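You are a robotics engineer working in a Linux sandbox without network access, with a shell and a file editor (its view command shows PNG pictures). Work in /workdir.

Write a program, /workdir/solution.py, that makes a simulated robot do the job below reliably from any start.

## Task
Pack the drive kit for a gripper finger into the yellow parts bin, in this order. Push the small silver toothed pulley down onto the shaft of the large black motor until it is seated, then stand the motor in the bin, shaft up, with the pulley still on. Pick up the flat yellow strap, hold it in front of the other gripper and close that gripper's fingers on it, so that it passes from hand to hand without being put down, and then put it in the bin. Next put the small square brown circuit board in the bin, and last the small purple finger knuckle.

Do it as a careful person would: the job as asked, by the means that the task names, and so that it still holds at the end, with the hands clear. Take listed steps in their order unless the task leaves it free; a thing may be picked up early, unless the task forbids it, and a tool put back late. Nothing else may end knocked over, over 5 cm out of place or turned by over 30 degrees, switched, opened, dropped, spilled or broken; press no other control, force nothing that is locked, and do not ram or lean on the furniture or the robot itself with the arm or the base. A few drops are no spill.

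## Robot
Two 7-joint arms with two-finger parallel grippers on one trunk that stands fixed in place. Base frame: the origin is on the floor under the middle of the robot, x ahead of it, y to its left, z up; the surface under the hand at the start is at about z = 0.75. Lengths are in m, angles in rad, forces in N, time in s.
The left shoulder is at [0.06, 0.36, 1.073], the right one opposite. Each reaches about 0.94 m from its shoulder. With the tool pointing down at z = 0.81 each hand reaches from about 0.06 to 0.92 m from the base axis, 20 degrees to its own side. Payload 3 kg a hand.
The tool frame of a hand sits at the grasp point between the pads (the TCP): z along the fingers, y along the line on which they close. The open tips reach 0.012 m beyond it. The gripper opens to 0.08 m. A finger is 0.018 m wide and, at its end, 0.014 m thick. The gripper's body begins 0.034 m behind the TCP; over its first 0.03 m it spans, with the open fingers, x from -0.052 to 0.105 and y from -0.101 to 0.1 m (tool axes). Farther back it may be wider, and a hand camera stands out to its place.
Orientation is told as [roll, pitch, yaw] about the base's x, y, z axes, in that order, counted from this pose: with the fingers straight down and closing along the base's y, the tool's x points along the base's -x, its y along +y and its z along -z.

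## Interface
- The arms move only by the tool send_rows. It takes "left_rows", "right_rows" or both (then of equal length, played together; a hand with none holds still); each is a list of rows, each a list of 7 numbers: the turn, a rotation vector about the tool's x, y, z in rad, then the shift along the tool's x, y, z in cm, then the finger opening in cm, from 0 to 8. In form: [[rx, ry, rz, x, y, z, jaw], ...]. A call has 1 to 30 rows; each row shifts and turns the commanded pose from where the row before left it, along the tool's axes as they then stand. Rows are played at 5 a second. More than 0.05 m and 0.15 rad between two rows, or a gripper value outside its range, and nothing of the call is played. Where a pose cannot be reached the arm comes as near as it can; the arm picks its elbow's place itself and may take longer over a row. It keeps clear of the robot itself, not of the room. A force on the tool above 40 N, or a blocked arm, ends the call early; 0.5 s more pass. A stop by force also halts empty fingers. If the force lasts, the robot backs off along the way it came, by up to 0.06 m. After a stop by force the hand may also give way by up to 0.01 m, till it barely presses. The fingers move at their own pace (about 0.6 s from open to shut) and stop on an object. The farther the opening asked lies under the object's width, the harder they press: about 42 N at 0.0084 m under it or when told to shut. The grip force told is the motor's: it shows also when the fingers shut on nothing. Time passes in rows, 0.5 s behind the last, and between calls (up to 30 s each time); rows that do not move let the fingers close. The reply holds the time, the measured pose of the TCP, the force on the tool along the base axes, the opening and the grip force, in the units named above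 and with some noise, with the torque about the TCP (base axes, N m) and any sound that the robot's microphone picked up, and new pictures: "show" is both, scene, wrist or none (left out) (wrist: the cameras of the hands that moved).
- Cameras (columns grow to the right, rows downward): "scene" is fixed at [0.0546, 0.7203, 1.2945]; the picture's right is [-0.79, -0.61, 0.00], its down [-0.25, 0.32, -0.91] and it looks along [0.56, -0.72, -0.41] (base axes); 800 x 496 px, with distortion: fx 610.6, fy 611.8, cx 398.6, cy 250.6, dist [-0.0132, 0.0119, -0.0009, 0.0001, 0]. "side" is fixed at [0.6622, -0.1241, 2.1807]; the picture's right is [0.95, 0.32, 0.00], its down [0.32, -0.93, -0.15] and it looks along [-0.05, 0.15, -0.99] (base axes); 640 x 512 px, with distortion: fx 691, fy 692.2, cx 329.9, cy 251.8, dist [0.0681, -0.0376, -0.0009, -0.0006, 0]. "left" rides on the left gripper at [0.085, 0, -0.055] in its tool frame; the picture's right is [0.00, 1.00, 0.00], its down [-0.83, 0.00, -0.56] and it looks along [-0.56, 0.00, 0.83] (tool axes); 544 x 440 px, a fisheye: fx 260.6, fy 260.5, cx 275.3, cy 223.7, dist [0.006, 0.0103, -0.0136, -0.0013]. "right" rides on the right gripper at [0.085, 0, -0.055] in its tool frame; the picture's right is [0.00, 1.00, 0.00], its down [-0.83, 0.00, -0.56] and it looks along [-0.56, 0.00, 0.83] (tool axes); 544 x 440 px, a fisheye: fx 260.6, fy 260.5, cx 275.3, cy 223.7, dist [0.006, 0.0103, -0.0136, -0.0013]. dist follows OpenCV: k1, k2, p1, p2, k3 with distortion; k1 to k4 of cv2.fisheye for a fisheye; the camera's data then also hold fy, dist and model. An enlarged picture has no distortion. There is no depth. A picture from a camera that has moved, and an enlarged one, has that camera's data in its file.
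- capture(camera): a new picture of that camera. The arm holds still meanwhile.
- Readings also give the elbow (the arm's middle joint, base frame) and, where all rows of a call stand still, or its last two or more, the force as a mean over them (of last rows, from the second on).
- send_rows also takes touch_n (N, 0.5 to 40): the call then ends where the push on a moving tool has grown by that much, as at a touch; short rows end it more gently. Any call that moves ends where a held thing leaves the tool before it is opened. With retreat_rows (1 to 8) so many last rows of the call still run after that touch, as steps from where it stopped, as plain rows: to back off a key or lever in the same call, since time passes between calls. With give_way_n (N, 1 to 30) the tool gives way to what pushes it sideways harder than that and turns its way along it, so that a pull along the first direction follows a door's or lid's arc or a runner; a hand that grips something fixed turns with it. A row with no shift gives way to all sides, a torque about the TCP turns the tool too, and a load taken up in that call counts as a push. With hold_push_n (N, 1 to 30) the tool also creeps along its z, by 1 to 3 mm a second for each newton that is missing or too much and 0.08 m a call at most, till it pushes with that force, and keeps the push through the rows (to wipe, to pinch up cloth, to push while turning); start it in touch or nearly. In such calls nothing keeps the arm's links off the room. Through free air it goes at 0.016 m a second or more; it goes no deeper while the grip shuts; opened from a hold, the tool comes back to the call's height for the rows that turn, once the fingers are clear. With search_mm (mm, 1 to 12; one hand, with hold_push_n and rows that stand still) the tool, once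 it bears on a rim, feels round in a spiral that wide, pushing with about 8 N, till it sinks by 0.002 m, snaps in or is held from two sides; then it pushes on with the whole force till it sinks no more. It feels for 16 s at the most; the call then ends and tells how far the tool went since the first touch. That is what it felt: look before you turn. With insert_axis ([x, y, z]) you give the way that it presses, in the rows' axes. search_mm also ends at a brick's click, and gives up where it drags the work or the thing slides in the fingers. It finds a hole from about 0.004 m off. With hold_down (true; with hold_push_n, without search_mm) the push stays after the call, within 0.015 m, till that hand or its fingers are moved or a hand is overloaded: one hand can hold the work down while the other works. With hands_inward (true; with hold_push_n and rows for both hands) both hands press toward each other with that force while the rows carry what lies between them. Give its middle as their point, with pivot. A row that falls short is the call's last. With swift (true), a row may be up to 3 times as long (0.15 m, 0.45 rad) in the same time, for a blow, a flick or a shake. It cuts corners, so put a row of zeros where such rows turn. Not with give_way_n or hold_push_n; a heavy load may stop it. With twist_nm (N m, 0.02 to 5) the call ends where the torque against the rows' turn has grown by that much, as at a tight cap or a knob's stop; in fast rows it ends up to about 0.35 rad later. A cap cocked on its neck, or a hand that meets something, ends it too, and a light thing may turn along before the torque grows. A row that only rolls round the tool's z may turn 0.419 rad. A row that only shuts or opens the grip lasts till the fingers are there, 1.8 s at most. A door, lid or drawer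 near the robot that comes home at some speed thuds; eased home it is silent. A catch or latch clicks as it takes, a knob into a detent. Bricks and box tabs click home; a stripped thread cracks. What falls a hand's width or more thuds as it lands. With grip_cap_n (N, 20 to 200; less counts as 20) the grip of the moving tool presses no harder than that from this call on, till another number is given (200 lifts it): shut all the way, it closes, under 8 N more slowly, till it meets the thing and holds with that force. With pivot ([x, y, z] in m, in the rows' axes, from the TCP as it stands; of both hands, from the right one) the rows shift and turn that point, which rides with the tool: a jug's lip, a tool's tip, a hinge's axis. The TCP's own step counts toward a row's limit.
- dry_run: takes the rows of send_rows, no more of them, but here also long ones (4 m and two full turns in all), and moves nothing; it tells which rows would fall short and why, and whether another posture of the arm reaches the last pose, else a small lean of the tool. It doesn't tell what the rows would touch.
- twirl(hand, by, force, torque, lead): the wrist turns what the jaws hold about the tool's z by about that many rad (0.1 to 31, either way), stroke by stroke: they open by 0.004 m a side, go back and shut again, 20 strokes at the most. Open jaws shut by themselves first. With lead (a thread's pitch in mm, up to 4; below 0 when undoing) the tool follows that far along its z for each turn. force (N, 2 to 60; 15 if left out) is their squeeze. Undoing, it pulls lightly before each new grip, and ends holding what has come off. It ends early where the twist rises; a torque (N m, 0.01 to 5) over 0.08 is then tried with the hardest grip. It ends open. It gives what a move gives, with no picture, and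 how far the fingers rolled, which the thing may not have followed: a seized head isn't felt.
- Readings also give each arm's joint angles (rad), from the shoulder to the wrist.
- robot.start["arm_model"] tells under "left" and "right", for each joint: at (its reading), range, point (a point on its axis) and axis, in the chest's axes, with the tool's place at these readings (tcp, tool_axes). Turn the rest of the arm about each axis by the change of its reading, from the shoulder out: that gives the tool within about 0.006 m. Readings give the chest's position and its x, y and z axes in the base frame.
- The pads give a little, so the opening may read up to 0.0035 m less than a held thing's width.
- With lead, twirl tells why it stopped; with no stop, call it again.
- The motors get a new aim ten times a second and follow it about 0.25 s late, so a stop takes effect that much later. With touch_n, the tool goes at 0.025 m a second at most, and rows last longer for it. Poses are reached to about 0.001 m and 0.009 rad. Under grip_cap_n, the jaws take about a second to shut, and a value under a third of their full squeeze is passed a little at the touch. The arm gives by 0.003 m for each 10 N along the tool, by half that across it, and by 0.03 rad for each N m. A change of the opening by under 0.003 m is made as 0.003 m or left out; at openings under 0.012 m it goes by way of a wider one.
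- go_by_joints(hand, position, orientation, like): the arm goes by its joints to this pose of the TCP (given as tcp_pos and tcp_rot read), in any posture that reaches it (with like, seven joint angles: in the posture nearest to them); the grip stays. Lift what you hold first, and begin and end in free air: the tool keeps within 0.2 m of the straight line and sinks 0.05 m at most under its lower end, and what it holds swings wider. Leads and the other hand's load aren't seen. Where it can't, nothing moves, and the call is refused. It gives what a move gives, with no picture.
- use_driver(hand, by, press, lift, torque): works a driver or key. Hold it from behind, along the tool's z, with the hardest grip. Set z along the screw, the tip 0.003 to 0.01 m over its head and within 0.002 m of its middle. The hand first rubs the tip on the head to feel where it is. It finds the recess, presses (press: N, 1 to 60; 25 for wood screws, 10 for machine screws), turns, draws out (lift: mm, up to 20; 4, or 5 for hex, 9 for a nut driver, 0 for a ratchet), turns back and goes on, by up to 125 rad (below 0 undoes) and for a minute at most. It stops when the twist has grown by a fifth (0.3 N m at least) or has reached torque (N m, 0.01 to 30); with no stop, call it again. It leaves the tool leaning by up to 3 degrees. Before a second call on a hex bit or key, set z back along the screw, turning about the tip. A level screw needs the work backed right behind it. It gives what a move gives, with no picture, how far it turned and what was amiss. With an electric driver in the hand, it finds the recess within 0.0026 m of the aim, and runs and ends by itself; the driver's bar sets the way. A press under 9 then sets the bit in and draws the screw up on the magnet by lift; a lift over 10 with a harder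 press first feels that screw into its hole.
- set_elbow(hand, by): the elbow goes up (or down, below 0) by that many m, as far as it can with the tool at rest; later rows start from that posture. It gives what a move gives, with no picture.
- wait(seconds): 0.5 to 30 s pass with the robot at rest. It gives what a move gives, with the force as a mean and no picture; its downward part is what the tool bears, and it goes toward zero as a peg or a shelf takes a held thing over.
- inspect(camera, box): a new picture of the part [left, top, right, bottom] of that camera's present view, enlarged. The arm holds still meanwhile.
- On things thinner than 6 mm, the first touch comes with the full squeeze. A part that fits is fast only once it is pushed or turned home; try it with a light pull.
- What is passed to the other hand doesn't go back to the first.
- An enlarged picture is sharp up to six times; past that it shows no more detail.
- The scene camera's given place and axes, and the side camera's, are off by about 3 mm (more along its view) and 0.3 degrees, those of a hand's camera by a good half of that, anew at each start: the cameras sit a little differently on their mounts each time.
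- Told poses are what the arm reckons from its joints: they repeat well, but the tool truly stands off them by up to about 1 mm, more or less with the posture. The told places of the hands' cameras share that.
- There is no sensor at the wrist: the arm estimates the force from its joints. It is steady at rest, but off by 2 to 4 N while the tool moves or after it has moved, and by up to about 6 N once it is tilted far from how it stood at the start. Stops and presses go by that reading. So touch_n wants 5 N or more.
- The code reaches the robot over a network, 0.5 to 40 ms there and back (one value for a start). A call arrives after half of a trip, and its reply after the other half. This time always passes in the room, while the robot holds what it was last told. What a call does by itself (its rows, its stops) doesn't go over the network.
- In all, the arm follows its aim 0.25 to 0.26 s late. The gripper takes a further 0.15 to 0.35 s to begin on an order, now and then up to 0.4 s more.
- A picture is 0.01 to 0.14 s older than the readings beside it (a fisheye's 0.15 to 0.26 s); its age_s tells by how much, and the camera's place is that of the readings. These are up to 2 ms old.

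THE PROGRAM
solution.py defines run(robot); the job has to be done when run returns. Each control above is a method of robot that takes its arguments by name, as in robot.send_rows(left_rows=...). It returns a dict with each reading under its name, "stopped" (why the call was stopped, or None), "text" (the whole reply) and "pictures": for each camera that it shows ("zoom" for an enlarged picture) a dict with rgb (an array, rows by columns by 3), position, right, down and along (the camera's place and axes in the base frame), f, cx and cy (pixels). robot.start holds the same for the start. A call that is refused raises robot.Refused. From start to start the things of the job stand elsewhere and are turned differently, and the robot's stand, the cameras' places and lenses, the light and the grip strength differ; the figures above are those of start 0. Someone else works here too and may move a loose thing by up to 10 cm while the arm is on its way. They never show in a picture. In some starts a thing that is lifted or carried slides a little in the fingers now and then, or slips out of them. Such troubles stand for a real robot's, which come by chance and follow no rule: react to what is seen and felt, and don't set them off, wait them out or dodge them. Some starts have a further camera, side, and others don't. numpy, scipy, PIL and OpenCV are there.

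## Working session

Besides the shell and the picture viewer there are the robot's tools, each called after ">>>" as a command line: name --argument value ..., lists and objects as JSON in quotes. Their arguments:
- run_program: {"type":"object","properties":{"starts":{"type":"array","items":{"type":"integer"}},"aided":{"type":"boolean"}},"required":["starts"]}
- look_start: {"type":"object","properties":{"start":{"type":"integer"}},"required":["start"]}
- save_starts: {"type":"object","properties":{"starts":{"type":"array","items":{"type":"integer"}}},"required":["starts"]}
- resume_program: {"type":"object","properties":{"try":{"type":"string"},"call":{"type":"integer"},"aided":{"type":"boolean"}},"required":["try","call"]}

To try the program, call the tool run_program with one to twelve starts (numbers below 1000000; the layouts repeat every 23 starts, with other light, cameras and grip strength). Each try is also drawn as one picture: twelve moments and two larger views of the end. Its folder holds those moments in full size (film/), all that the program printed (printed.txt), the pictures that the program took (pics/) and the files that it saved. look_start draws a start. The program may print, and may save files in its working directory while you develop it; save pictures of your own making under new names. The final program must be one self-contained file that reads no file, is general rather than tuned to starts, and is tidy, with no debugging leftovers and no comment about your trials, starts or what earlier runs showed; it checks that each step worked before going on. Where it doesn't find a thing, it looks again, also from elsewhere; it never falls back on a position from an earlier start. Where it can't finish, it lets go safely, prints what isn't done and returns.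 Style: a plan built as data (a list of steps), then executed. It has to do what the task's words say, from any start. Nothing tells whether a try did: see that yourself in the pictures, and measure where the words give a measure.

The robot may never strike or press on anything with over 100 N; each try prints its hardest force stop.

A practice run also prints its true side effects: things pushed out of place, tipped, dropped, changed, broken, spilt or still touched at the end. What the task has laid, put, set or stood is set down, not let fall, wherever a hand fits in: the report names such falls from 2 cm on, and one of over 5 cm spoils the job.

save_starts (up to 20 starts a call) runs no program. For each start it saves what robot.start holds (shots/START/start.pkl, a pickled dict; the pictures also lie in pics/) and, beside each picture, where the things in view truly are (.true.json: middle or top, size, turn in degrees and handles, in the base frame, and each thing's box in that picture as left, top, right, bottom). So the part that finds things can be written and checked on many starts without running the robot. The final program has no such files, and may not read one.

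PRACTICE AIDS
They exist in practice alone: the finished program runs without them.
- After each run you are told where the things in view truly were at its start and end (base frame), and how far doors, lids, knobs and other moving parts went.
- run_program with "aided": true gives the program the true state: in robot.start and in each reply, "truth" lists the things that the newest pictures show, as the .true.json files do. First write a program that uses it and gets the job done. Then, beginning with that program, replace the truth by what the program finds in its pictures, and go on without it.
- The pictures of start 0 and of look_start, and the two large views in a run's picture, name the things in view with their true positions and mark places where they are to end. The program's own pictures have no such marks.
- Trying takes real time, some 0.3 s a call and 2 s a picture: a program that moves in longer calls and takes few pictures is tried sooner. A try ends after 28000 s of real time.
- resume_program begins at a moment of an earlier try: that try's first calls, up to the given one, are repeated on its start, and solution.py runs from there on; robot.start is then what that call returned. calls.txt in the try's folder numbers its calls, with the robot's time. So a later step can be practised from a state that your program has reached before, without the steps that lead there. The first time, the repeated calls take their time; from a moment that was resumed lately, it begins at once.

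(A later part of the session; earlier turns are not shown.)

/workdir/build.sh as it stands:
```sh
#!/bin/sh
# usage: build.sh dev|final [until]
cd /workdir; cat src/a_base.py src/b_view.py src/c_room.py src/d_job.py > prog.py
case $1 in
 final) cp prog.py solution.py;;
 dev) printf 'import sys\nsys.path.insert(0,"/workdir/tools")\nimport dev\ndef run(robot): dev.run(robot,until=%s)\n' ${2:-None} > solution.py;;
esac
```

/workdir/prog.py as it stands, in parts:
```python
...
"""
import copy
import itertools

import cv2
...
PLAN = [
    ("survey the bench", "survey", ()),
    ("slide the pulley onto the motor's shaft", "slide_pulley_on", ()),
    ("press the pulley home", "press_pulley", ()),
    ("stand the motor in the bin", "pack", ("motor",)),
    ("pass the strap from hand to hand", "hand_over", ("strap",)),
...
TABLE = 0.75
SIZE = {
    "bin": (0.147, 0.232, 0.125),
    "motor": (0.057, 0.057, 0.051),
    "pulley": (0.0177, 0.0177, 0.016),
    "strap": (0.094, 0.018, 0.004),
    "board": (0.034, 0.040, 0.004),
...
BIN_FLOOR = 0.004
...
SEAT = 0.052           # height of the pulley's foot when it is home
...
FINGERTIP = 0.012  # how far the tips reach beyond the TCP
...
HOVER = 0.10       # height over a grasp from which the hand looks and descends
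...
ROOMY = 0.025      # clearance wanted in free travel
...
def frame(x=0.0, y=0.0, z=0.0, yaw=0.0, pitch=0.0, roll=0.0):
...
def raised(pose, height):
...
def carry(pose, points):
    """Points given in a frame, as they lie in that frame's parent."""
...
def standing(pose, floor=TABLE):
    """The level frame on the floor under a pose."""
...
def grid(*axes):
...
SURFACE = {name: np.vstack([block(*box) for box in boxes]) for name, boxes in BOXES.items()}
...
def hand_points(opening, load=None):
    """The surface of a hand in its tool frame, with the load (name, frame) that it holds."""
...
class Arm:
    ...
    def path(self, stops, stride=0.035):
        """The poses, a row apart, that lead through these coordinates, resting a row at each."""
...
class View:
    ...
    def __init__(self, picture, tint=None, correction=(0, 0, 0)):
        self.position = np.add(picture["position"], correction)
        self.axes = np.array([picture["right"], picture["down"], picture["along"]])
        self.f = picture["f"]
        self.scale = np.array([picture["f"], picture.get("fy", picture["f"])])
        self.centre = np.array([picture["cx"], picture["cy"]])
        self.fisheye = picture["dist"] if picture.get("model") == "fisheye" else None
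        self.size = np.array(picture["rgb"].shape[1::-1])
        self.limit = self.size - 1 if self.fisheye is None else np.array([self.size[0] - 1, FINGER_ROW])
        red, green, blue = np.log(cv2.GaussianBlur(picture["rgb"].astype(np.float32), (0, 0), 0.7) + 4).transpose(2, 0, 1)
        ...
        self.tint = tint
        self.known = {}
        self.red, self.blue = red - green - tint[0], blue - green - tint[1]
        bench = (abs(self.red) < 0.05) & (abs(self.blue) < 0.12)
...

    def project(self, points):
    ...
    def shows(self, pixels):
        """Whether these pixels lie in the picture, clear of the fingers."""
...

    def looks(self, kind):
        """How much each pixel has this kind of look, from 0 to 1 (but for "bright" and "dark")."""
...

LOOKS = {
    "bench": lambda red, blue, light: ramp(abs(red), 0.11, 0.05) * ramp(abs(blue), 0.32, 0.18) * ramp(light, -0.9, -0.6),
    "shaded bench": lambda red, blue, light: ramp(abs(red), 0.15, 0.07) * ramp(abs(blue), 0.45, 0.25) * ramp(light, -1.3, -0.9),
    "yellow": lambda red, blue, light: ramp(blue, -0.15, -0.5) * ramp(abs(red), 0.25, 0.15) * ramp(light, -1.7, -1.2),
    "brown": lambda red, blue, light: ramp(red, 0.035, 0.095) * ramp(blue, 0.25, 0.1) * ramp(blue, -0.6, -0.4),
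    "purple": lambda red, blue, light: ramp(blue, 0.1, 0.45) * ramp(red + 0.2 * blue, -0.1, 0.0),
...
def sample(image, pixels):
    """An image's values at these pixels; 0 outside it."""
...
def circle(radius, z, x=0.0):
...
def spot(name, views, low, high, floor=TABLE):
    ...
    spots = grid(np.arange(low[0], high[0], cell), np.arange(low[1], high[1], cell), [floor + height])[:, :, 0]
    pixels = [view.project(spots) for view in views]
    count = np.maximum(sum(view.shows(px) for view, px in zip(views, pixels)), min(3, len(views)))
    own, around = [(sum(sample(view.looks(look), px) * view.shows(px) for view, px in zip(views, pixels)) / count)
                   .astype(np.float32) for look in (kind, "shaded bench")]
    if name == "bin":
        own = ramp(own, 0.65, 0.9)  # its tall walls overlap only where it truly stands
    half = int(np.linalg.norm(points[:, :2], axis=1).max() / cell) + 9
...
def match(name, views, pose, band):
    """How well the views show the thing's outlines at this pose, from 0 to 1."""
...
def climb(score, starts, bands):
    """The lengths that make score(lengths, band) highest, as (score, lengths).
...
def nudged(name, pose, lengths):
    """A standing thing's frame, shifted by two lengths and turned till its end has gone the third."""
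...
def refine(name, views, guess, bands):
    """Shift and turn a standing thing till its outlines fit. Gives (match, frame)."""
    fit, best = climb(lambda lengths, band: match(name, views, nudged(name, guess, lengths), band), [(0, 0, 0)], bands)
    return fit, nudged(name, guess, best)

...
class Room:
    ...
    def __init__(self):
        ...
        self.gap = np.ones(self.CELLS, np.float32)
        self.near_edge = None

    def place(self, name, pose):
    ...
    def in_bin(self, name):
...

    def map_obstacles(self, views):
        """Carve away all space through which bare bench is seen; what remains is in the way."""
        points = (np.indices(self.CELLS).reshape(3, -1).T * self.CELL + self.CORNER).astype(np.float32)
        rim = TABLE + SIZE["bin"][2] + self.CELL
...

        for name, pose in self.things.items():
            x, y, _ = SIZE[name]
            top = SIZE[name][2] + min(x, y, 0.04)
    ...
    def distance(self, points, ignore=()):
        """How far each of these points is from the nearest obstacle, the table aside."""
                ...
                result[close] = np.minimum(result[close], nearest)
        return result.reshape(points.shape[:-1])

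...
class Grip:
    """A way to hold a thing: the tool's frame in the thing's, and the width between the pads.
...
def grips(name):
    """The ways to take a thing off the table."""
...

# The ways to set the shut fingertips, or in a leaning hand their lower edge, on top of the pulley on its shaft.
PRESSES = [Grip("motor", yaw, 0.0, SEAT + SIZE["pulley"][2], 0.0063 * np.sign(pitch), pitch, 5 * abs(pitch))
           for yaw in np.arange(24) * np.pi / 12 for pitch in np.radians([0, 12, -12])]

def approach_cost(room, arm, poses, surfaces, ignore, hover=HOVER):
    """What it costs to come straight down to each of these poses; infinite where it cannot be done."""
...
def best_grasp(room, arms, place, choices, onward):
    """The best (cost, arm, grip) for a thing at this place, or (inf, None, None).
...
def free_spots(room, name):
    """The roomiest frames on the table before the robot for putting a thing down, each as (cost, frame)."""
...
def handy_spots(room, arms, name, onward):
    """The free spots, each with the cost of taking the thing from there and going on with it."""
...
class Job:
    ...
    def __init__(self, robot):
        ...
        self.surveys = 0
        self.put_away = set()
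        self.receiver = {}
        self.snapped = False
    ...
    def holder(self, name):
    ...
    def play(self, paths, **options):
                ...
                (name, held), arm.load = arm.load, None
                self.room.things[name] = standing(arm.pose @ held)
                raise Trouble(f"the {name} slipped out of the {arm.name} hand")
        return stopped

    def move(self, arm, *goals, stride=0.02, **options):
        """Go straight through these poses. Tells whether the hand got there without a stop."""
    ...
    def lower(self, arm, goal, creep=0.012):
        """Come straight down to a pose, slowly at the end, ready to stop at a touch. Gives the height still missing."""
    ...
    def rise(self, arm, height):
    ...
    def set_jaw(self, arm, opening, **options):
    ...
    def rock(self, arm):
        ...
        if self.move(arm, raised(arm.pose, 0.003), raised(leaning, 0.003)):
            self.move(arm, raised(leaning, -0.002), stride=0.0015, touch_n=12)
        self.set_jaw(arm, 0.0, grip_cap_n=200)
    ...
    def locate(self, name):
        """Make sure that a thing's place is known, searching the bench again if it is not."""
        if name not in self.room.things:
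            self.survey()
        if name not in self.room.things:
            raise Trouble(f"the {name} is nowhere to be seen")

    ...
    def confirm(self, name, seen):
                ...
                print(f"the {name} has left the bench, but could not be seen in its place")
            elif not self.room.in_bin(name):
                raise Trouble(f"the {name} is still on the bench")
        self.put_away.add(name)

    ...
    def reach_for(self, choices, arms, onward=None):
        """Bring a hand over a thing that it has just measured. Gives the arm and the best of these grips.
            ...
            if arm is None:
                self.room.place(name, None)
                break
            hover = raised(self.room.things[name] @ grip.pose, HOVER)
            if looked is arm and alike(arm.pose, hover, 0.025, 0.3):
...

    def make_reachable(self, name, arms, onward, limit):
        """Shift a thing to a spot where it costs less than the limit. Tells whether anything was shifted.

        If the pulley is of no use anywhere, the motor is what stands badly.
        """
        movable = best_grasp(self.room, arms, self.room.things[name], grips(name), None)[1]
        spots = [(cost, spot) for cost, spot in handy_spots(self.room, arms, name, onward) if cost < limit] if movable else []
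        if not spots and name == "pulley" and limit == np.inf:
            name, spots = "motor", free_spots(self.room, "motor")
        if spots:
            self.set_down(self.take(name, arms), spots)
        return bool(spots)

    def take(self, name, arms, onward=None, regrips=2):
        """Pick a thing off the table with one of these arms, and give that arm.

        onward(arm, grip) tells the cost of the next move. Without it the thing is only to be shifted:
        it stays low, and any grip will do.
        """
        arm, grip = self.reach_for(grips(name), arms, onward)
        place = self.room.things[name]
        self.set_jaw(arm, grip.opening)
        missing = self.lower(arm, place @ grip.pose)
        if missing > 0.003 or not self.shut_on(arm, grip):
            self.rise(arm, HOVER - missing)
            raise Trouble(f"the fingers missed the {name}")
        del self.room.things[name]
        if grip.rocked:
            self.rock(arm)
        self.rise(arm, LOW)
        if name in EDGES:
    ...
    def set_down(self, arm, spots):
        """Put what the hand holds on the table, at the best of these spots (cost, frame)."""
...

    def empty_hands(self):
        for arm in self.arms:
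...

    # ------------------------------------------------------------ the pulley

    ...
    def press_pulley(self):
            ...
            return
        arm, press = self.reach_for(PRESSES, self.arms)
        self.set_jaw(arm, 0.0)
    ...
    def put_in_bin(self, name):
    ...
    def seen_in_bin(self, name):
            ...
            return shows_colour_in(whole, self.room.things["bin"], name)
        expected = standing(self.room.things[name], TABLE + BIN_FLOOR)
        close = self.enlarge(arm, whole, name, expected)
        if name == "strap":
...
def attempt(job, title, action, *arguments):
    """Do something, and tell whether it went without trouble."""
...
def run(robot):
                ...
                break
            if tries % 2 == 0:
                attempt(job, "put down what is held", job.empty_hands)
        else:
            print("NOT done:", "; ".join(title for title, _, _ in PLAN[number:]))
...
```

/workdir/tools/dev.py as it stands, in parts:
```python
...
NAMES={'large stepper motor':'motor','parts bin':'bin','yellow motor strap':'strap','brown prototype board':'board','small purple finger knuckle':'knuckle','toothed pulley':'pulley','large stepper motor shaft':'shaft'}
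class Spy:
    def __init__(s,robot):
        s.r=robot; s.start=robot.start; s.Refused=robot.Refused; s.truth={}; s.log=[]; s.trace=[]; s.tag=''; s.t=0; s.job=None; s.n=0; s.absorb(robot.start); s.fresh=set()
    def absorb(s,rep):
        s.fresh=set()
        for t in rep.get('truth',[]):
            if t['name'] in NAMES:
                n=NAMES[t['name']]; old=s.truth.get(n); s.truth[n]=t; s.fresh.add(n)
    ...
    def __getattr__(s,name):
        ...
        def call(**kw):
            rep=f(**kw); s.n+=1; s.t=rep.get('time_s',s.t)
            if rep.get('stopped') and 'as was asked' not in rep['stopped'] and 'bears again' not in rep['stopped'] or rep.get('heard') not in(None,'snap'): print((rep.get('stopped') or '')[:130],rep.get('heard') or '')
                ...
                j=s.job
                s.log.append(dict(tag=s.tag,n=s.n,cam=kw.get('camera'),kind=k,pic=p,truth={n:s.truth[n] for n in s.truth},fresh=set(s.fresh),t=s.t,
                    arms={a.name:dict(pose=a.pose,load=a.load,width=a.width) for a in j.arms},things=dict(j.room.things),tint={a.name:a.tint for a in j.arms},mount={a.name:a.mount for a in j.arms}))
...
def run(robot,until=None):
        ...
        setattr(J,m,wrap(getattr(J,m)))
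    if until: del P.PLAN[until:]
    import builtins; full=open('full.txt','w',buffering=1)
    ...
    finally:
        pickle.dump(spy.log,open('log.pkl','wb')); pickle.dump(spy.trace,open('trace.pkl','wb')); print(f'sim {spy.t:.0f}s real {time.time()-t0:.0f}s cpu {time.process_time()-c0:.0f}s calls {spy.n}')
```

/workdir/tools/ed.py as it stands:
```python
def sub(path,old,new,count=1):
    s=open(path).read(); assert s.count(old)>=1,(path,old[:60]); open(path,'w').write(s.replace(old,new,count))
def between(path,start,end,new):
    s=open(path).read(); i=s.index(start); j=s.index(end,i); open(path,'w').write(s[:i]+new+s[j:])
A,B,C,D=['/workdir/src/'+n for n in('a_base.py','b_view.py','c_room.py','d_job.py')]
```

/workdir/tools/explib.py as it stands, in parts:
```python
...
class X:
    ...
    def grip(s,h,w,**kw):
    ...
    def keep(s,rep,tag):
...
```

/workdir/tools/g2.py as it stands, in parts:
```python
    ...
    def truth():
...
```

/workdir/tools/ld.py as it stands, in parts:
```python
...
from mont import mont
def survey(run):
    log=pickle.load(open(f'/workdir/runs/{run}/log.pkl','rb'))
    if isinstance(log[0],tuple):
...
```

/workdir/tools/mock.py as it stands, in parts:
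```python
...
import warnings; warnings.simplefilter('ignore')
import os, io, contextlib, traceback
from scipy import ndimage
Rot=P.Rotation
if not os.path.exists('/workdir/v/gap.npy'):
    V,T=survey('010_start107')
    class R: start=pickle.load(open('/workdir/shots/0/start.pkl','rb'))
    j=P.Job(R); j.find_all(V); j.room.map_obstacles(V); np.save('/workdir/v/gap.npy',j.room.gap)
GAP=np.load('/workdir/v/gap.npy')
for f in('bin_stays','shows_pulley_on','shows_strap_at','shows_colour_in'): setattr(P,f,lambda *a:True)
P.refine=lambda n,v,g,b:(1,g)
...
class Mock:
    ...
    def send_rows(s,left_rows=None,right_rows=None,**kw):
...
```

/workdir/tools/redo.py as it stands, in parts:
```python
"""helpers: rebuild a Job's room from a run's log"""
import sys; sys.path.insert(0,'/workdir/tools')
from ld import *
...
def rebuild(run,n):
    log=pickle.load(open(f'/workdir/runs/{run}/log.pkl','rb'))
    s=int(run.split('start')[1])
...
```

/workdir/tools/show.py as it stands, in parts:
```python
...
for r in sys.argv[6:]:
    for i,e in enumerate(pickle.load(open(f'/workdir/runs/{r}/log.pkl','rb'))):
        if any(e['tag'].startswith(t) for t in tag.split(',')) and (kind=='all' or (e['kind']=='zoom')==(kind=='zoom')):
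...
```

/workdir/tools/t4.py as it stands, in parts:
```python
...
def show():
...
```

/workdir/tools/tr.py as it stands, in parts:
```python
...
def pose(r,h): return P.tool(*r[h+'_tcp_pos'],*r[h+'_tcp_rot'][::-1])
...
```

```bash
cd /workdir; cat > /tmp/e.py <<'E'
import sys; sys.path.insert(0,'/workdir/tools')
from ed import *
sub(A,"import copy\n","import copy\nimport functools\n")
sub(B,"        self.known = {}\n","")
between(B,"    def looks(self, kind):","\n\nLOOKS = {",'''    @functools.lru_cache(maxsize=32)
    def looks(self, kind):
        """How much each pixel has this kind of look, from 0 to 1 (but for "bright" and "dark")."""
        return LOOKS[kind](self.red, self.blue, self.light).astype(np.float32)
''')
between(B,"    pixels = [view.project(spots) for view in views]\n    count","    if name == \"bin\":\n        own",'''    count, own, around = np.zeros((3, *spots.shape[:2]), np.float32)
    for view in views:
        pixels = view.project(spots)
        shown = view.shows(pixels)
        count += shown
        own += shown * sample(view.looks(kind), pixels)
        around += shown * sample(view.looks("shaded bench"), pixels)
    own, around = (own, around) / np.maximum(count, min(3, len(views)))
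''')
between(B,"    fit, best = climb(lambda lengths, band: match(name","    return fit, nudged",'''    starts = [(0, 0, 0)]
    if name == "board":  # so nearly square that the guess may be a quarter turn off
        starts.append((0, 0, np.pi / 4 * SIZE[name][1]))
    fit, best = climb(lambda lengths, band: match(name, views, nudged(name, guess, lengths), band), starts, bands)
''')
between(C,"        points = (np.indices(self.CELLS)","        for name, pose in self.things.items():\n            x, y, _",'''        points = grid(*[np.arange(count, dtype=np.float32) * self.CELL for count in self.CELLS]).reshape(-1, 3)
        points += self.CORNER
        for view in views:
            points = self.uncarved(view, points)

''')
sub(C,"    def map_obstacles(self, views):",'''    def uncarved(self, view, points):
        """Those of the cells' middles through which a view sees no bare bench nor, above its rim, the bin."""
        bench = view.looks("bench") > 0.5
        low, high = [ndimage.distance_transform_edt(bare) for bare in (bench, bench | (view.looks("yellow") > 0.5))]
        kept = []
        for part in np.array_split(points, 16):
            pixels = view.project(part)
            depth = np.where(part[:, 2] > TABLE + SIZE["bin"][2] + self.CELL, sample(high, pixels), sample(low, pixels))
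            reach = 0.5 * self.CELL * view.f / np.linalg.norm(part - view.position, axis=1)
            kept.append(part[depth <= np.maximum(reach, 1.5)])
        return np.concatenate(kept)

    def map_obstacles(self, views):''')
sub(C,"        self.near_edge = None\n","        self.bumps = []  # where a fingertip met something that the pictures had not shown\n        self.near_edge = None\n")
sub(C,"        return result.reshape(points.shape[:-1])","""        for bump in self.bumps:
            result = np.minimum(result, np.linalg.norm(flat - bump, axis=1) - 0.005)
        return result.reshape(points.shape[:-1])""")
between(C,"# The ways to set the shut fingertips","def approach_cost",'''def presses(name, top, pitches, shift=0.0):
    """The ways to set the shut fingertips, or in a leaning hand their lower edge, on a thing's top."""
    return [Grip(name, yaw, 0.0, top, shift + 0.009 * np.sign(pitch) * np.cos(pitch) - FINGERTIP * np.sin(pitch),
                 pitch, 5 * abs(pitch))
            for yaw in np.arange(24) * np.pi / 12 for pitch in np.radians(pitches)]


def way_out(room, name, hand):
    """The best shift for dragging a thing into the open, under a shut hand at this pose."""
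    place = room.things[name]
    points = np.vstack([carry(place, SURFACE[name]), carry(hand, hand_points(0.0))[::3]])
    shifts = [shift for shift in circle(0.06, 0) if place[0, 3] + shift[0] > room.near_edge + 0.05]

    def room_along(shift):
        clear = np.array([room.distance(points + share * shift, (name,)).min() for share in np.linspace(0, 1, 13)])
        return np.minimum(clear, ROOMY).mean() + 3 * clear.min()

    return max(shifts, key=room_along, default=(0.06, 0, 0))


''')
sub(D,"self.reach_for(PRESSES, self.arms)",'self.reach_for(presses("motor", SEAT + SIZE["pulley"][2], (0, 12, -12)), self.arms)')
sub(D,"raised(leaning, -0.002), stride=0.0015, touch_n=12","raised(leaning, -0.002), stride=0.0006, touch_n=9")
between(D,"    def make_reachable(","    def take(",'''    def make_reachable(self, name, arms, onward, limit):
        """Shift a thing to a spot where it costs less than the limit. Tells whether anything was shifted.

        A thing that cannot be gripped where it lies is dragged out. Where nothing else helps, the motor is in the way.
        """
        place = self.room.things[name]
        touches = presses(name, SIZE[name][2], (0, 25, -25, 40), 0.3 * min(SIZE[name][:2]))
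        spots = []
        if best_grasp(self.room, arms, place, grips(name), None)[1]:
            spots = [(cost, spot) for cost, spot in handy_spots(self.room, arms, name, onward) if cost < limit]
        elif name != "motor" and best_grasp(self.room, self.arms, place, touches, None)[1]:
            self.drag(*self.reach_for(touches, self.arms))
            return True
        if not spots and name == "pulley" and limit == np.inf:
            name, spots = "motor", free_spots(self.room, "motor")
        if spots:
            self.set_down(self.take(name, arms), spots)
        return bool(spots)

    def drag(self, arm, touch):
        """Press the shut fingertips lightly on a thing and slide it into the open."""
        place = self.room.things[touch.name]
        shift = frame(*way_out(self.room, touch.name, place @ touch.pose))
        self.set_jaw(arm, 0.0)
        self.lower(arm, place @ touch.pose)
        self.move(arm, shift @ arm.pose, stride=0.003, hold_push_n=6, insert_axis=(-arm.pose[2, :3]).tolist())
        self.room.things[touch.name] = shift @ place
        self.rise(arm, HOVER)

''')
sub(D,"        if missing > 0.003 or not self.shut_on","""        if missing > 0.003:
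            self.room.bumps += [carry(arm.pose, (0, side * (grip.opening / 2 + 0.007), FINGERTIP)) for side in (-1, 1)]
        if missing > 0.003 or not self.shut_on""")
between(D,"    def empty_hands(self):","    # ------------------------------------------------------------ the pulley",'''    def take_stock(self, put_down):
        """After a trouble: put down what is held, if told to, and with empty hands survey the bench anew."""
        for arm in self.arms:
            if arm.load and put_down:
                self.set_down(arm, free_spots(self.room, arm.load[0]))
        if not any(arm.load for arm in self.arms):
            self.survey()

''')
sub(D,'''            if tries % 2 == 0:
                attempt(job, "put down what is held", job.empty_hands)
''','''            attempt(job, "take stock", job.take_stock, tries % 2 == 0)
''')
sub(D,"                self.room.things[name] = standing(arm.pose @ held)\n","                self.room.things[name] = standing(arm.pose @ held)\n                self.fallen.add(name)\n")
sub(D,"        self.put_away = set()\n","        self.put_away, self.fallen = set(), set()\n")
sub(D,'''        if not self.room.in_bin(name):
            self.put_in_bin(name)
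''','''        gone = name in self.fallen and name not in self.room.things and not self.holder(name)
        if not (gone or self.room.in_bin(name)):
            self.put_in_bin(name)
''')
sub(D,'''        expected = standing(self.room.things[name], TABLE + BIN_FLOOR)
''','''        if name not in self.room.things:
            return False
        expected = standing(self.room.things[name], TABLE + BIN_FLOOR)
''')
sub(D,'''                self.room.place(name, None)
                break
''','''                break
''')
# harness
T='/workdir/tools/dev.py'
sub(T,"s.log.append(dict(tag","s.keep(dict(tag")
sub(T,"    def absorb(s,rep):\n        s.fresh=set()\n        for t in rep.get('truth',[]):\n","""    def keep(s,e):
        with open('log.stream','ab') as f: pickle.dump(e,f)
    def inject(s,kw):
        '''practice only: drop a carried thing at a random row of its way'''
        for a in s.job.arms:
            rows=kw.get(a.name+'_rows')
            if not(rows and a.load and a.load[0] in s.drop and s.travelling and len(kw)==1): continue
            n=a.load[0]; s.drop[n]-=len(rows)
            if s.drop[n]>0: continue
            k=max(0,len(rows)+s.drop.pop(n)-1); rows=[list(r) for r in rows[:k+4]]
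            while len(rows)<k+4: rows.append([0]*7)
            for r in rows[k:]: r[6]=min(8,a.width*100+1)
            s.r.send_rows(**{a.name+'_rows':rows}); s.r.send_rows(**{a.name+'_rows':[[0,0,-0,0,0,-1,rows[-1][6]]]})
            rep=s.r.send_rows(**{a.name+'_rows':[[0]*7]}); rep['stopped']='the held thing left the tool (injected)'
            print('DROP',n,np.round(rep[a.name+'_tcp_pos'],3)); return rep
    def absorb(s,rep):
        s.fresh=set()
        for t in rep.get('truth',[]):
            if t['name'].startswith(('boom','camera head','press','lens')) and 'turned_to' in str(t.keys()).replace(' ','_') or t['name']=='boom turntable':
                v={k:x for k,x in t.items() if k not in('centre','box','size','name','handles','foot_top_z')}
                if s.boom.setdefault(t['name'],v)!=v: s.boom[t['name']]=v; print('   BOOM',t['name'],v)
""")
sub(T,"s.n=0; s.absorb","s.n=0; s.boom={}; s.drop={}; s.travelling=False; s.watch=False; s.absorb")
sub(T,"            rep=f(**kw); s.n+=1;","""            rep=(name=='send_rows' and s.inject(kw)) or f(**kw)
            if s.watch and name=='send_rows' and 'right_rows' in kw: s.absorb(s.r.capture(camera='scene'))
            s.n+=1;""")
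sub(T,"    if until: del","""    import os, json
    start=int(os.getcwd().split('start')[-1].split('_')[0]); cfg=json.load(open('/workdir/v/dev.json')); rng=np.random.default_rng(start)
    spy.watch=start in cfg.get('watch',[])
    if start>=cfg.get('drop_from',1e9): spy.drop={n:int(rng.integers(1,k)) for n,k in cfg['drop'].items()}
    tr=J.travel
    def travel(self,*a,**k):
        old=spy.travelling; spy.travelling=True
        try: return tr(self,*a,**k)
        finally: spy.travelling=old
    J.travel=travel
    dr=J.drag
    def drag(self,arm,touch):
        p=self.room.things[touch.name]; dr(self,arm,touch); print('DRAG',touch.name,np.round(p[:2,3],3),'->',np.round(self.room.things[touch.name][:2,3],3),'pitch',round(np.degrees(touch.style[3])),spy.truth.get(touch.name,{}).get('centre'))
    J.drag=drag
    if str(start) in cfg.get('pre',{}):
        import pre; P.PLAN.insert(cfg['pre'][str(start)][0],('pre','pre',())); J.pre=lambda self:getattr(pre,cfg['pre'][str(start)][1])(P,self,spy,*cfg['pre'][str(start)][2:])
    if until: del""")
sub(T,"        pickle.dump(spy.log,open('log.pkl','wb')); pickle","        pickle")
sub(T,"cpu {time.process_time()-c0:.0f}s calls {spy.n}","cpu {time.process_time()-c0:.0f}s {__import__(\"resource\").getrusage(0).ru_maxrss//1024}MB")
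sub('/workdir/tools/ld.py',"def survey(run):\n    log=pickle.load(open(f'/workdir/runs/{run}/log.pkl','rb'))","""import os
def loadlog(run):
    if os.path.exists(f'/workdir/runs/{run}/log.pkl'): return pickle.load(open(f'/workdir/runs/{run}/log.pkl','rb'))
    out=[]
    with open(f'/workdir/runs/{run}/log.stream','rb') as f:
        while f.peek(1): out.append(pickle.load(f))
    return out
def survey(run):
    log=loadlog(run)""")
sub('/workdir/tools/redo.py',"pickle.load(open(f'/workdir/runs/{run}/log.pkl','rb'))","loadlog(run)")
sub('/workdir/tools/show.py',"pickle.load(open(f'/workdir/runs/{r}/log.pkl','rb'))","loadlog(r)")
E
python /tmp/e.py && ./build.sh dev && OMP_NUM_THREADS=1 python tools/mem.py 022_start308 last; python - <<'E'
import json
for t in json.load(open('/workdir/shots/7/pics/000_scene.true.json')) if isinstance(json.load(open('/workdir/shots/7/pics/000_scene.true.json')),list) else json.load(open('/workdir/shots/7/pics/000_scene.true.json')).get('things',[]):
    if 'boom' in t['name']: print(t)
E
```

```text
import 91 MB 0.3 s
views 150 MB 0.4 s
bin[0.775 0.111] 190 MB 0.8 s
motor[0.539 0.059] 215 MB 2.2 s
pulley[ 0.663 -0.164] 215 MB 3.3 s
strap[ 0.674 -0.247] 226 MB 4.6 s
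board[ 0.807 -0.098] 226 MB 5.4 s
knuckle[0.459 0.123] 226 MB 6.1 s
map 305 MB 8.1 s
235769.9
{'name': 'boom forearm', 'centre': [0.667, -0.358, 1.056], 'moves': 'turns', 'axis': [-0.77, 0.63, 0.0], 'pivot': [0.648, -0.387, 1.056], 'now': 0.0, 'shut_open': [0.0, 25.0], 'box': [98, 111, 136, 234]}
{'name': 'boom signal wire', 'centre': [0.685, -0.283, 0.98], 'corners': [[0.664, -0.306, 0.995], [0.676, -0.342, 0.979], [0.734, -0.244, 0.964], [0.734, -0.244, 0.964]], 'top_z': 0.995, 'box': [125, 195, 155, 232]}
{'name': 'boom servo wire', 'centre': [0.697, -0.288, 0.966], 'corners': [[0.677, -0.343, 0.976], [0.677, -0.343, 0.976], [0.736, -0.245, 0.962], [0.736, -0.245, 0.962]], 'top_z': 0.987, 'box': [125, 200, 146, 238]}
{'name': 'boom video cable', 'centre': [0.731, -0.294, 0.98], 'corners': [[0.682, -0.345, 0.971], [0.682, -0.345, 0.971], [0.744, -0.24, 1.036], [0.744, -0.24, 1.036]], 'top_z': 1.036, 'box': [93, 187, 125, 233]}
{'name': 'boom upper link', 'centre': [0.662, -0.389, 0.987], 'moves': 'turns', 'axis': [-0.77, 0.63, 0.0], 'pivot': [0.731, -0.285, 0.876], 'now': -0.0, 'shut_open': [0.0, 20.0], 'box': [86, 146, 135, 289]}
{'name': 'boom turntable', 'centre': [0.707, -0.299, 0.852], 'moves': 'turns', 'axis': [0.0, 0.0, 1.0], 'pivot': [0.708, -0.308, 0.801], 'now': -0.0, 'shut_open': [0.0, 20.0], 'box': [98, 234, 175, 330]}
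```

```bash
cd /workdir; cat > /tmp/e.py <<'E'
import sys; sys.path.insert(0,'/workdir/tools')
from ed import *
T='/workdir/tools/dev.py'
between(T,"            if t['name'].startswith(('boom'","            if t['name'] in NAMES:","""            if 'now' in t and 'shaft' not in t['name'] and abs(s.boom.setdefault(t['name'],t['now'])-t['now'])>.05: s.boom[t['name']]=t['now']; print('BOOM',t['name'],t['now'])
""")
E
python /tmp/e.py; echo '{"watch":[306],"drop_from":400,"drop":{"pulley":20,"motor":26,"strap":70,"board":28,"knuckle":28},"pre":{}}' > v/dev.json; python -m pyflakes prog.py 2>&1 | head; OMP_NUM_THREADS=1 python tools/mock.py -1 3 2>&1 | tail -3
```

```text
python3.13: No module named pyflakes
3  332s cpu 80s [motor clear 23 pitch -15] RELAY motor inf [ 0.54 -0.12] mo l (-24,-12) f-3; reset left st l (12,-61) f18; [board clear 28 pitch 0 weak] RELAY board 8.6 [ 0.54 -0.12] bo l (33,-57) f22; reset left [knuckle clear 11 pitch 24] RELAY knuckle 4.1 [ 0.6 -0.12] kn l (34,-53) f22; reset left
```

>>> run_program --starts '[306,400,401,402,403,404,405,406,407]' --aided true

```text
start 306: the program ran to its end; ended at 611 s after 541 calls; force stops 0; side effects: motor pulley tipped; picture: runs/023_start306/film.png
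truly, at the start (base frame, m): large stepper motor shaft middle [0.599, -0.124, 0.809], turned to -0.0 degrees (shut 0.0, open 360.0); large stepper motor middle [0.598, -0.12, 0.775], turned 106.0 degrees; spares bin top [0.649, 0.22, 0.754], turned -84.0 degrees; yellow motor strap middle [0.48, -0.141, 0.752], turned 145.0 degrees; parts bin middle [0.649, 0.22, 0.812], turned -84.0 degrees; brown prototype board middle [0.615, 0.011, 0.752], turned -131.0 degrees; small purple finger knuckle middle [0.576, 0.379, 0.756], turned 80.0 degrees; boom signal wire middle [0.685, -0.283, 0.98]; boom forearm middle [0.667, -0.358, 1.056], turned to 0.0 degrees (shut 0.0, open 25.0); boom servo wire middle [0.697, -0.288, 0.966]; boom video cable middle [0.731, -0.294, 0.98]; camera head middle [0.793, -0.214, 1.034], turned to 0.0 degrees (shut 0.0, open 40.0); camera head lead middle [0.776, -0.262, 1.01]; boom upper link middle [0.662, -0.389, 0.987], turned to -0.0 degrees (shut 0.0, open 20.0); lens focus ring middle [0.822, -0.177, 1.041], turned to 0.0 degrees (shut 0.0, open 120.0); boom turntable middle [0.707, -0.299, 0.852], turned to -0.0 degrees (shut 0.0, open 20.0)
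truly, at the end (base frame, m): large stepper motor shaft middle [0.599, -0.124, 0.809], turned to -0.0 degrees (shut 0.0, open 360.0); large stepper motor middle [0.598, -0.12, 0.775], turned 106.0 degrees; spares bin top [0.649, 0.22, 0.754], turned -84.0 degrees; yellow motor strap middle [0.48, -0.141, 0.752], turned 145.0 degrees; parts bin middle [0.649, 0.22, 0.812], turned -84.0 degrees; brown prototype board middle [0.615, 0.011, 0.752], turned -131.0 degrees; small purple finger knuckle middle [0.576, 0.379, 0.756], turned 80.0 degrees; bottle cap middle [0.46, -0.65, 0.966], turned 90.0 degrees; boom forearm middle [0.667, -0.358, 1.056], turned to 0.0 degrees (shut 0.0, open 25.0); boom upper link middle [0.662, -0.389, 0.987], turned to -0.0 degrees (shut 0.0, open 20.0); water bottle middle [0.46, -0.65, 0.854], turned 90.0 degrees; boom signal wire middle [0.685, -0.283, 0.98]; boom servo wire middle [0.697, -0.288, 0.966]; boom video cable middle [0.731, -0.294, 0.98]
truly, parts that move: large stepper motor shaft turns from 0 (shut) to 360 (open) degrees: -0 at the start, -0 to -0 on the way, -0 at the end; boom forearm turns from 0 (shut) to 25 (open) degrees: 0 at the start, 0 to 0 on the way, 0 at the end; camera head turns from 0 (shut) to 40 (open) degrees: 0 at the start, 0 to 0 on the way, 0 at the end; boom upper link turns from 0 (shut) to 20 (open) degrees: -0 at the start, -0 to -0 on the way, -0 at the end; lens focus ring turns from 0 (shut) to 120 (open) degrees: 0 at the start, 0 to 0 on the way, 0 at the end; boom turntable turns from 0 (shut) to 20 (open) degrees: -0 at the start, -0 to -0 on the way, -0 at the end; press lever turns from 0 (shut) to 125 (open) degrees: -0 at the start, -0 to -0 on the way, -0 at the end; press ram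 slides from 0 (shut) to 34 (open) mm: 0 at the start, 0 to 0 on the way, 0 at the end
#41 survey found only ['bin', 'motor', 'pulley', 'strap', 'board']
#52 stopped in row 4 (right hand): the held thing left the tool; the commanded pose is now the measured one
#53 slide the pulley onto the motor's shaft: the pulley slipped out of the right hand
#102 slide the pulley onto the motor's shaft: the pulley is not where it was
#144 survey found only ['bin', 'motor', 'strap', 'board', 'pulley']
#151 slide the pulley onto the motor's shaft: the pulley is not where it was
#200 slide the pulley onto the motor's shaft: the pulley is not where it was
#242 survey found only ['bin', 'motor', 'strap', 'board', 'pulley']
#249 slide the pulley onto the motor's shaft: the pulley is not where it was
#298 slide the pulley onto the motor's shaft: the pulley is not where it was
#340 survey found only ['bin', 'motor', 'strap', 'board', 'pulley']
#347 slide the pulley onto the motor's shaft: the pulley is not where it was
#397 slide the pulley onto the motor's shaft: the pulley is not where it was
#439 survey found only ['bin', 'motor', 'strap', 'board', 'pulley']
#439 NOT done: slide the pulley onto the motor's shaft; press the pulley home; stand the motor in the bin; pass the strap from hand to hand; put the strap in the bin; put the circuit board in the bin; put the knuckle in the bin
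#441 sim 611s real 798s cpu 112s 374MB

start 400: the program ran to its end; ended at 1404 s after 894 calls; force stops 0; side effects: small part was dropped, not set down; small purple finger knuckle was let fall 7 cm into its place; picture: runs/023_start400/film.png
truly, at the start (base frame, m): large stepper motor shaft middle [0.526, -0.172, 0.809], turned to 0.0 degrees (shut 0.0, open 360.0); large stepper motor middle [0.531, -0.171, 0.775], turned 9.0 degrees; spares bin top [0.772, 0.112, 0.754], turned -99.0 degrees; yellow motor strap middle [0.673, -0.245, 0.752], turned -3.0 degrees; parts bin middle [0.772, 0.112, 0.812], turned -99.0 degrees; brown prototype board middle [0.807, -0.097, 0.752], turned -116.0 degrees; small purple finger knuckle middle [0.457, 0.126, 0.756], turned 100.0 degrees; boom forearm middle [0.717, -0.458, 1.056], turned to 0.0 degrees (shut 0.0, open 25.0); press lever middle [0.816, 0.48, 1.031], turned to -0.0 degrees (shut 0.0, open 125.0); boom signal wire middle [0.735, -0.383, 0.98]; boom servo wire middle [0.747, -0.388, 0.966]; boom upper link middle [0.712, -0.489, 0.987], turned to -0.0 degrees (shut 0.0, open 20.0); boom video cable middle [0.781, -0.394, 0.98]; camera head middle [0.843, -0.313, 1.034], turned to 0.0 degrees (shut 0.0, open 40.0); press ram middle [0.89, 0.44, 0.903], slid to 0.0 (shut 0.0, open 0.034); camera head lead middle [0.826, -0.362, 1.01]
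truly, at the end (base frame, m): large stepper motor shaft middle [0.763, 0.137, 0.813], turned to -0.0 degrees (shut 0.0, open 360.0); large stepper motor middle [0.763, 0.133, 0.779], turned -99.0 degrees; spares bin top [0.772, 0.112, 0.754], turned -99.0 degrees; yellow motor strap middle [0.712, 0.107, 0.756], turned 83.0 degrees; parts bin middle [0.772, 0.112, 0.812], turned -99.0 degrees; brown prototype board middle [0.712, 0.088, 0.76], turned 81.0 degrees; small purple finger knuckle middle [0.525, -0.012, 0.757], turned -136.0 degrees; bottle cap middle [0.51, -0.75, 0.966], turned 90.0 degrees; boom forearm middle [0.717, -0.458, 1.056], turned to 0.0 degrees (shut 0.0, open 25.0); boom upper link middle [0.712, -0.489, 0.987], turned to -0.0 degrees (shut 0.0, open 20.0); boom signal wire middle [0.735, -0.383, 0.98]; water bottle middle [0.51, -0.75, 0.854], turned 90.0 degrees; boom servo wire middle [0.747, -0.388, 0.966]
truly, parts that move: large stepper motor shaft turns from 0 (shut) to 360 (open) degrees: 0 at the start, 0 to 0 on the way, -0 at the end; boom forearm turns from 0 (shut) to 25 (open) degrees: 0 at the start, 0 to 0 on the way, 0 at the end; press lever turns from 0 (shut) to 125 (open) degrees: -0 at the start, -0 to -0 on the way, -0 at the end; boom upper link turns from 0 (shut) to 20 (open) degrees: -0 at the start, -0 to -0 on the way, -0 at the end; camera head turns from 0 (shut) to 40 (open) degrees: 0 at the start, 0 to 0 on the way, 0 at the end; press ram slides from 0 (shut) to 34 (open) mm: 0 at the start, 0 to 0 on the way, 0 at the end; lens focus ring turns from 0 (shut) to 120 (open) degrees: 0 at the start, 0 to 0 on the way, 0 at the end; boom turntable turns from 0 (shut) to 20 (open) degrees: -0 at the start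, -0 to -0 on the way, -0 at the end
#83 DROP motor [ 0.57  -0.113  0.965]
#84 the held thing left the tool (injected)
#85 stand the motor in the bin: the motor slipped out of the left hand
#138 stopped in row 4 (left hand): the held thing left the tool; the commanded pose is now the measured one
#139 stand the motor in the bin: the motor slipped out of the left hand
#222 DROP strap [ 0.594 -0.099  0.952]
#223 the held thing left the tool (injected)
#224 pass the strap from hand to hand: the strap slipped out of the right hand
#276 strap is at [0.565, 0.017, 0.752] -61.0 0 was [0.619, 0.039, 0.752]
#277 DRAG strap [0.621 0.04 ] -> [0.565 0.017] pitch -25 [0.565, 0.017, 0.752]
#277 SHIFT strap True inf
#290 LOAD strap l  [25.8  0.3 26.7] tilt 24 depth 2.3 moved [-0.1  0.3  1.3] err [-0.3  0.2  0.9]
#304 put the strap in the bin: the right hand cannot bring the strap into the bin
#304 put the strap in the bin: the right hand cannot bring the strap into the bin
#352 SHIFT strap False 3.4
#402 SHIFT board True 7.6
#420 DROP board [ 0.542 -0.179  0.958]
#421 the held thing left the tool (injected)
#422 put the circuit board in the bin: the board slipped out of the left hand
#510 DROP knuckle [0.575 0.112 0.884]
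#511 the held thing left the tool (injected)
#512 put the knuckle in the bin: the knuckle slipped out of the left hand
#559 put the knuckle in the bin: the knuckle is not where it was
#606 put the knuckle in the bin: the knuckle is not where it was
#653 put the knuckle in the bin: the knuckle is not where it was
#700 put the knuckle in the bin: the knuckle is not where it was
#747 put the knuckle in the bin: the knuckle is not where it was
#794 put the knuckle in the bin: the knuckle is not where it was
#841 put the knuckle in the bin: the knuckle is not where it was
#884 NOT done: put the knuckle in the bin
#886 sim 1404s real 1674s cpu 220s 374MB

start 401: the program ran to its end; ended at 831 s after 504 calls; force stops 0; side effects: large stepper motor was let fall 15 cm into its place; picture: runs/023_start401/film.png
truly, at the start (base frame, m): large stepper motor shaft middle [0.686, -0.244, 0.809], turned to 0.0 degrees (shut 0.0, open 360.0); large stepper motor middle [0.682, -0.243, 0.775], turned 166.0 degrees; spares bin top [0.717, 0.092, 0.754], turned 69.0 degrees; yellow motor strap middle [0.685, -0.096, 0.752], turned 93.0 degrees; parts bin middle [0.717, 0.092, 0.812], turned 69.0 degrees; brown prototype board middle [0.529, -0.145, 0.752], turned -163.0 degrees; small purple finger knuckle middle [0.52, 0.072, 0.756], turned 139.0 degrees; boom forearm middle [0.667, -0.458, 1.056], turned to 0.0 degrees (shut 0.0, open 25.0); boom signal wire middle [0.685, -0.383, 0.98]; camera head middle [0.793, -0.313, 1.034], turned to 0.0 degrees (shut 0.0, open 40.0); boom servo wire middle [0.697, -0.388, 0.966]; camera head lead middle [0.776, -0.362, 1.01]; boom video cable middle [0.731, -0.394, 0.98]; lens focus ring middle [0.822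, -0.277, 1.041], turned to 0.0 degrees (shut 0.0, open 120.0); boom upper link middle [0.662, -0.489, 0.987], turned to -0.0 degrees (shut 0.0, open 20.0); boom turntable middle [0.707, -0.399, 0.852], turned to -0.0 degrees (shut 0.0, open 20.0)
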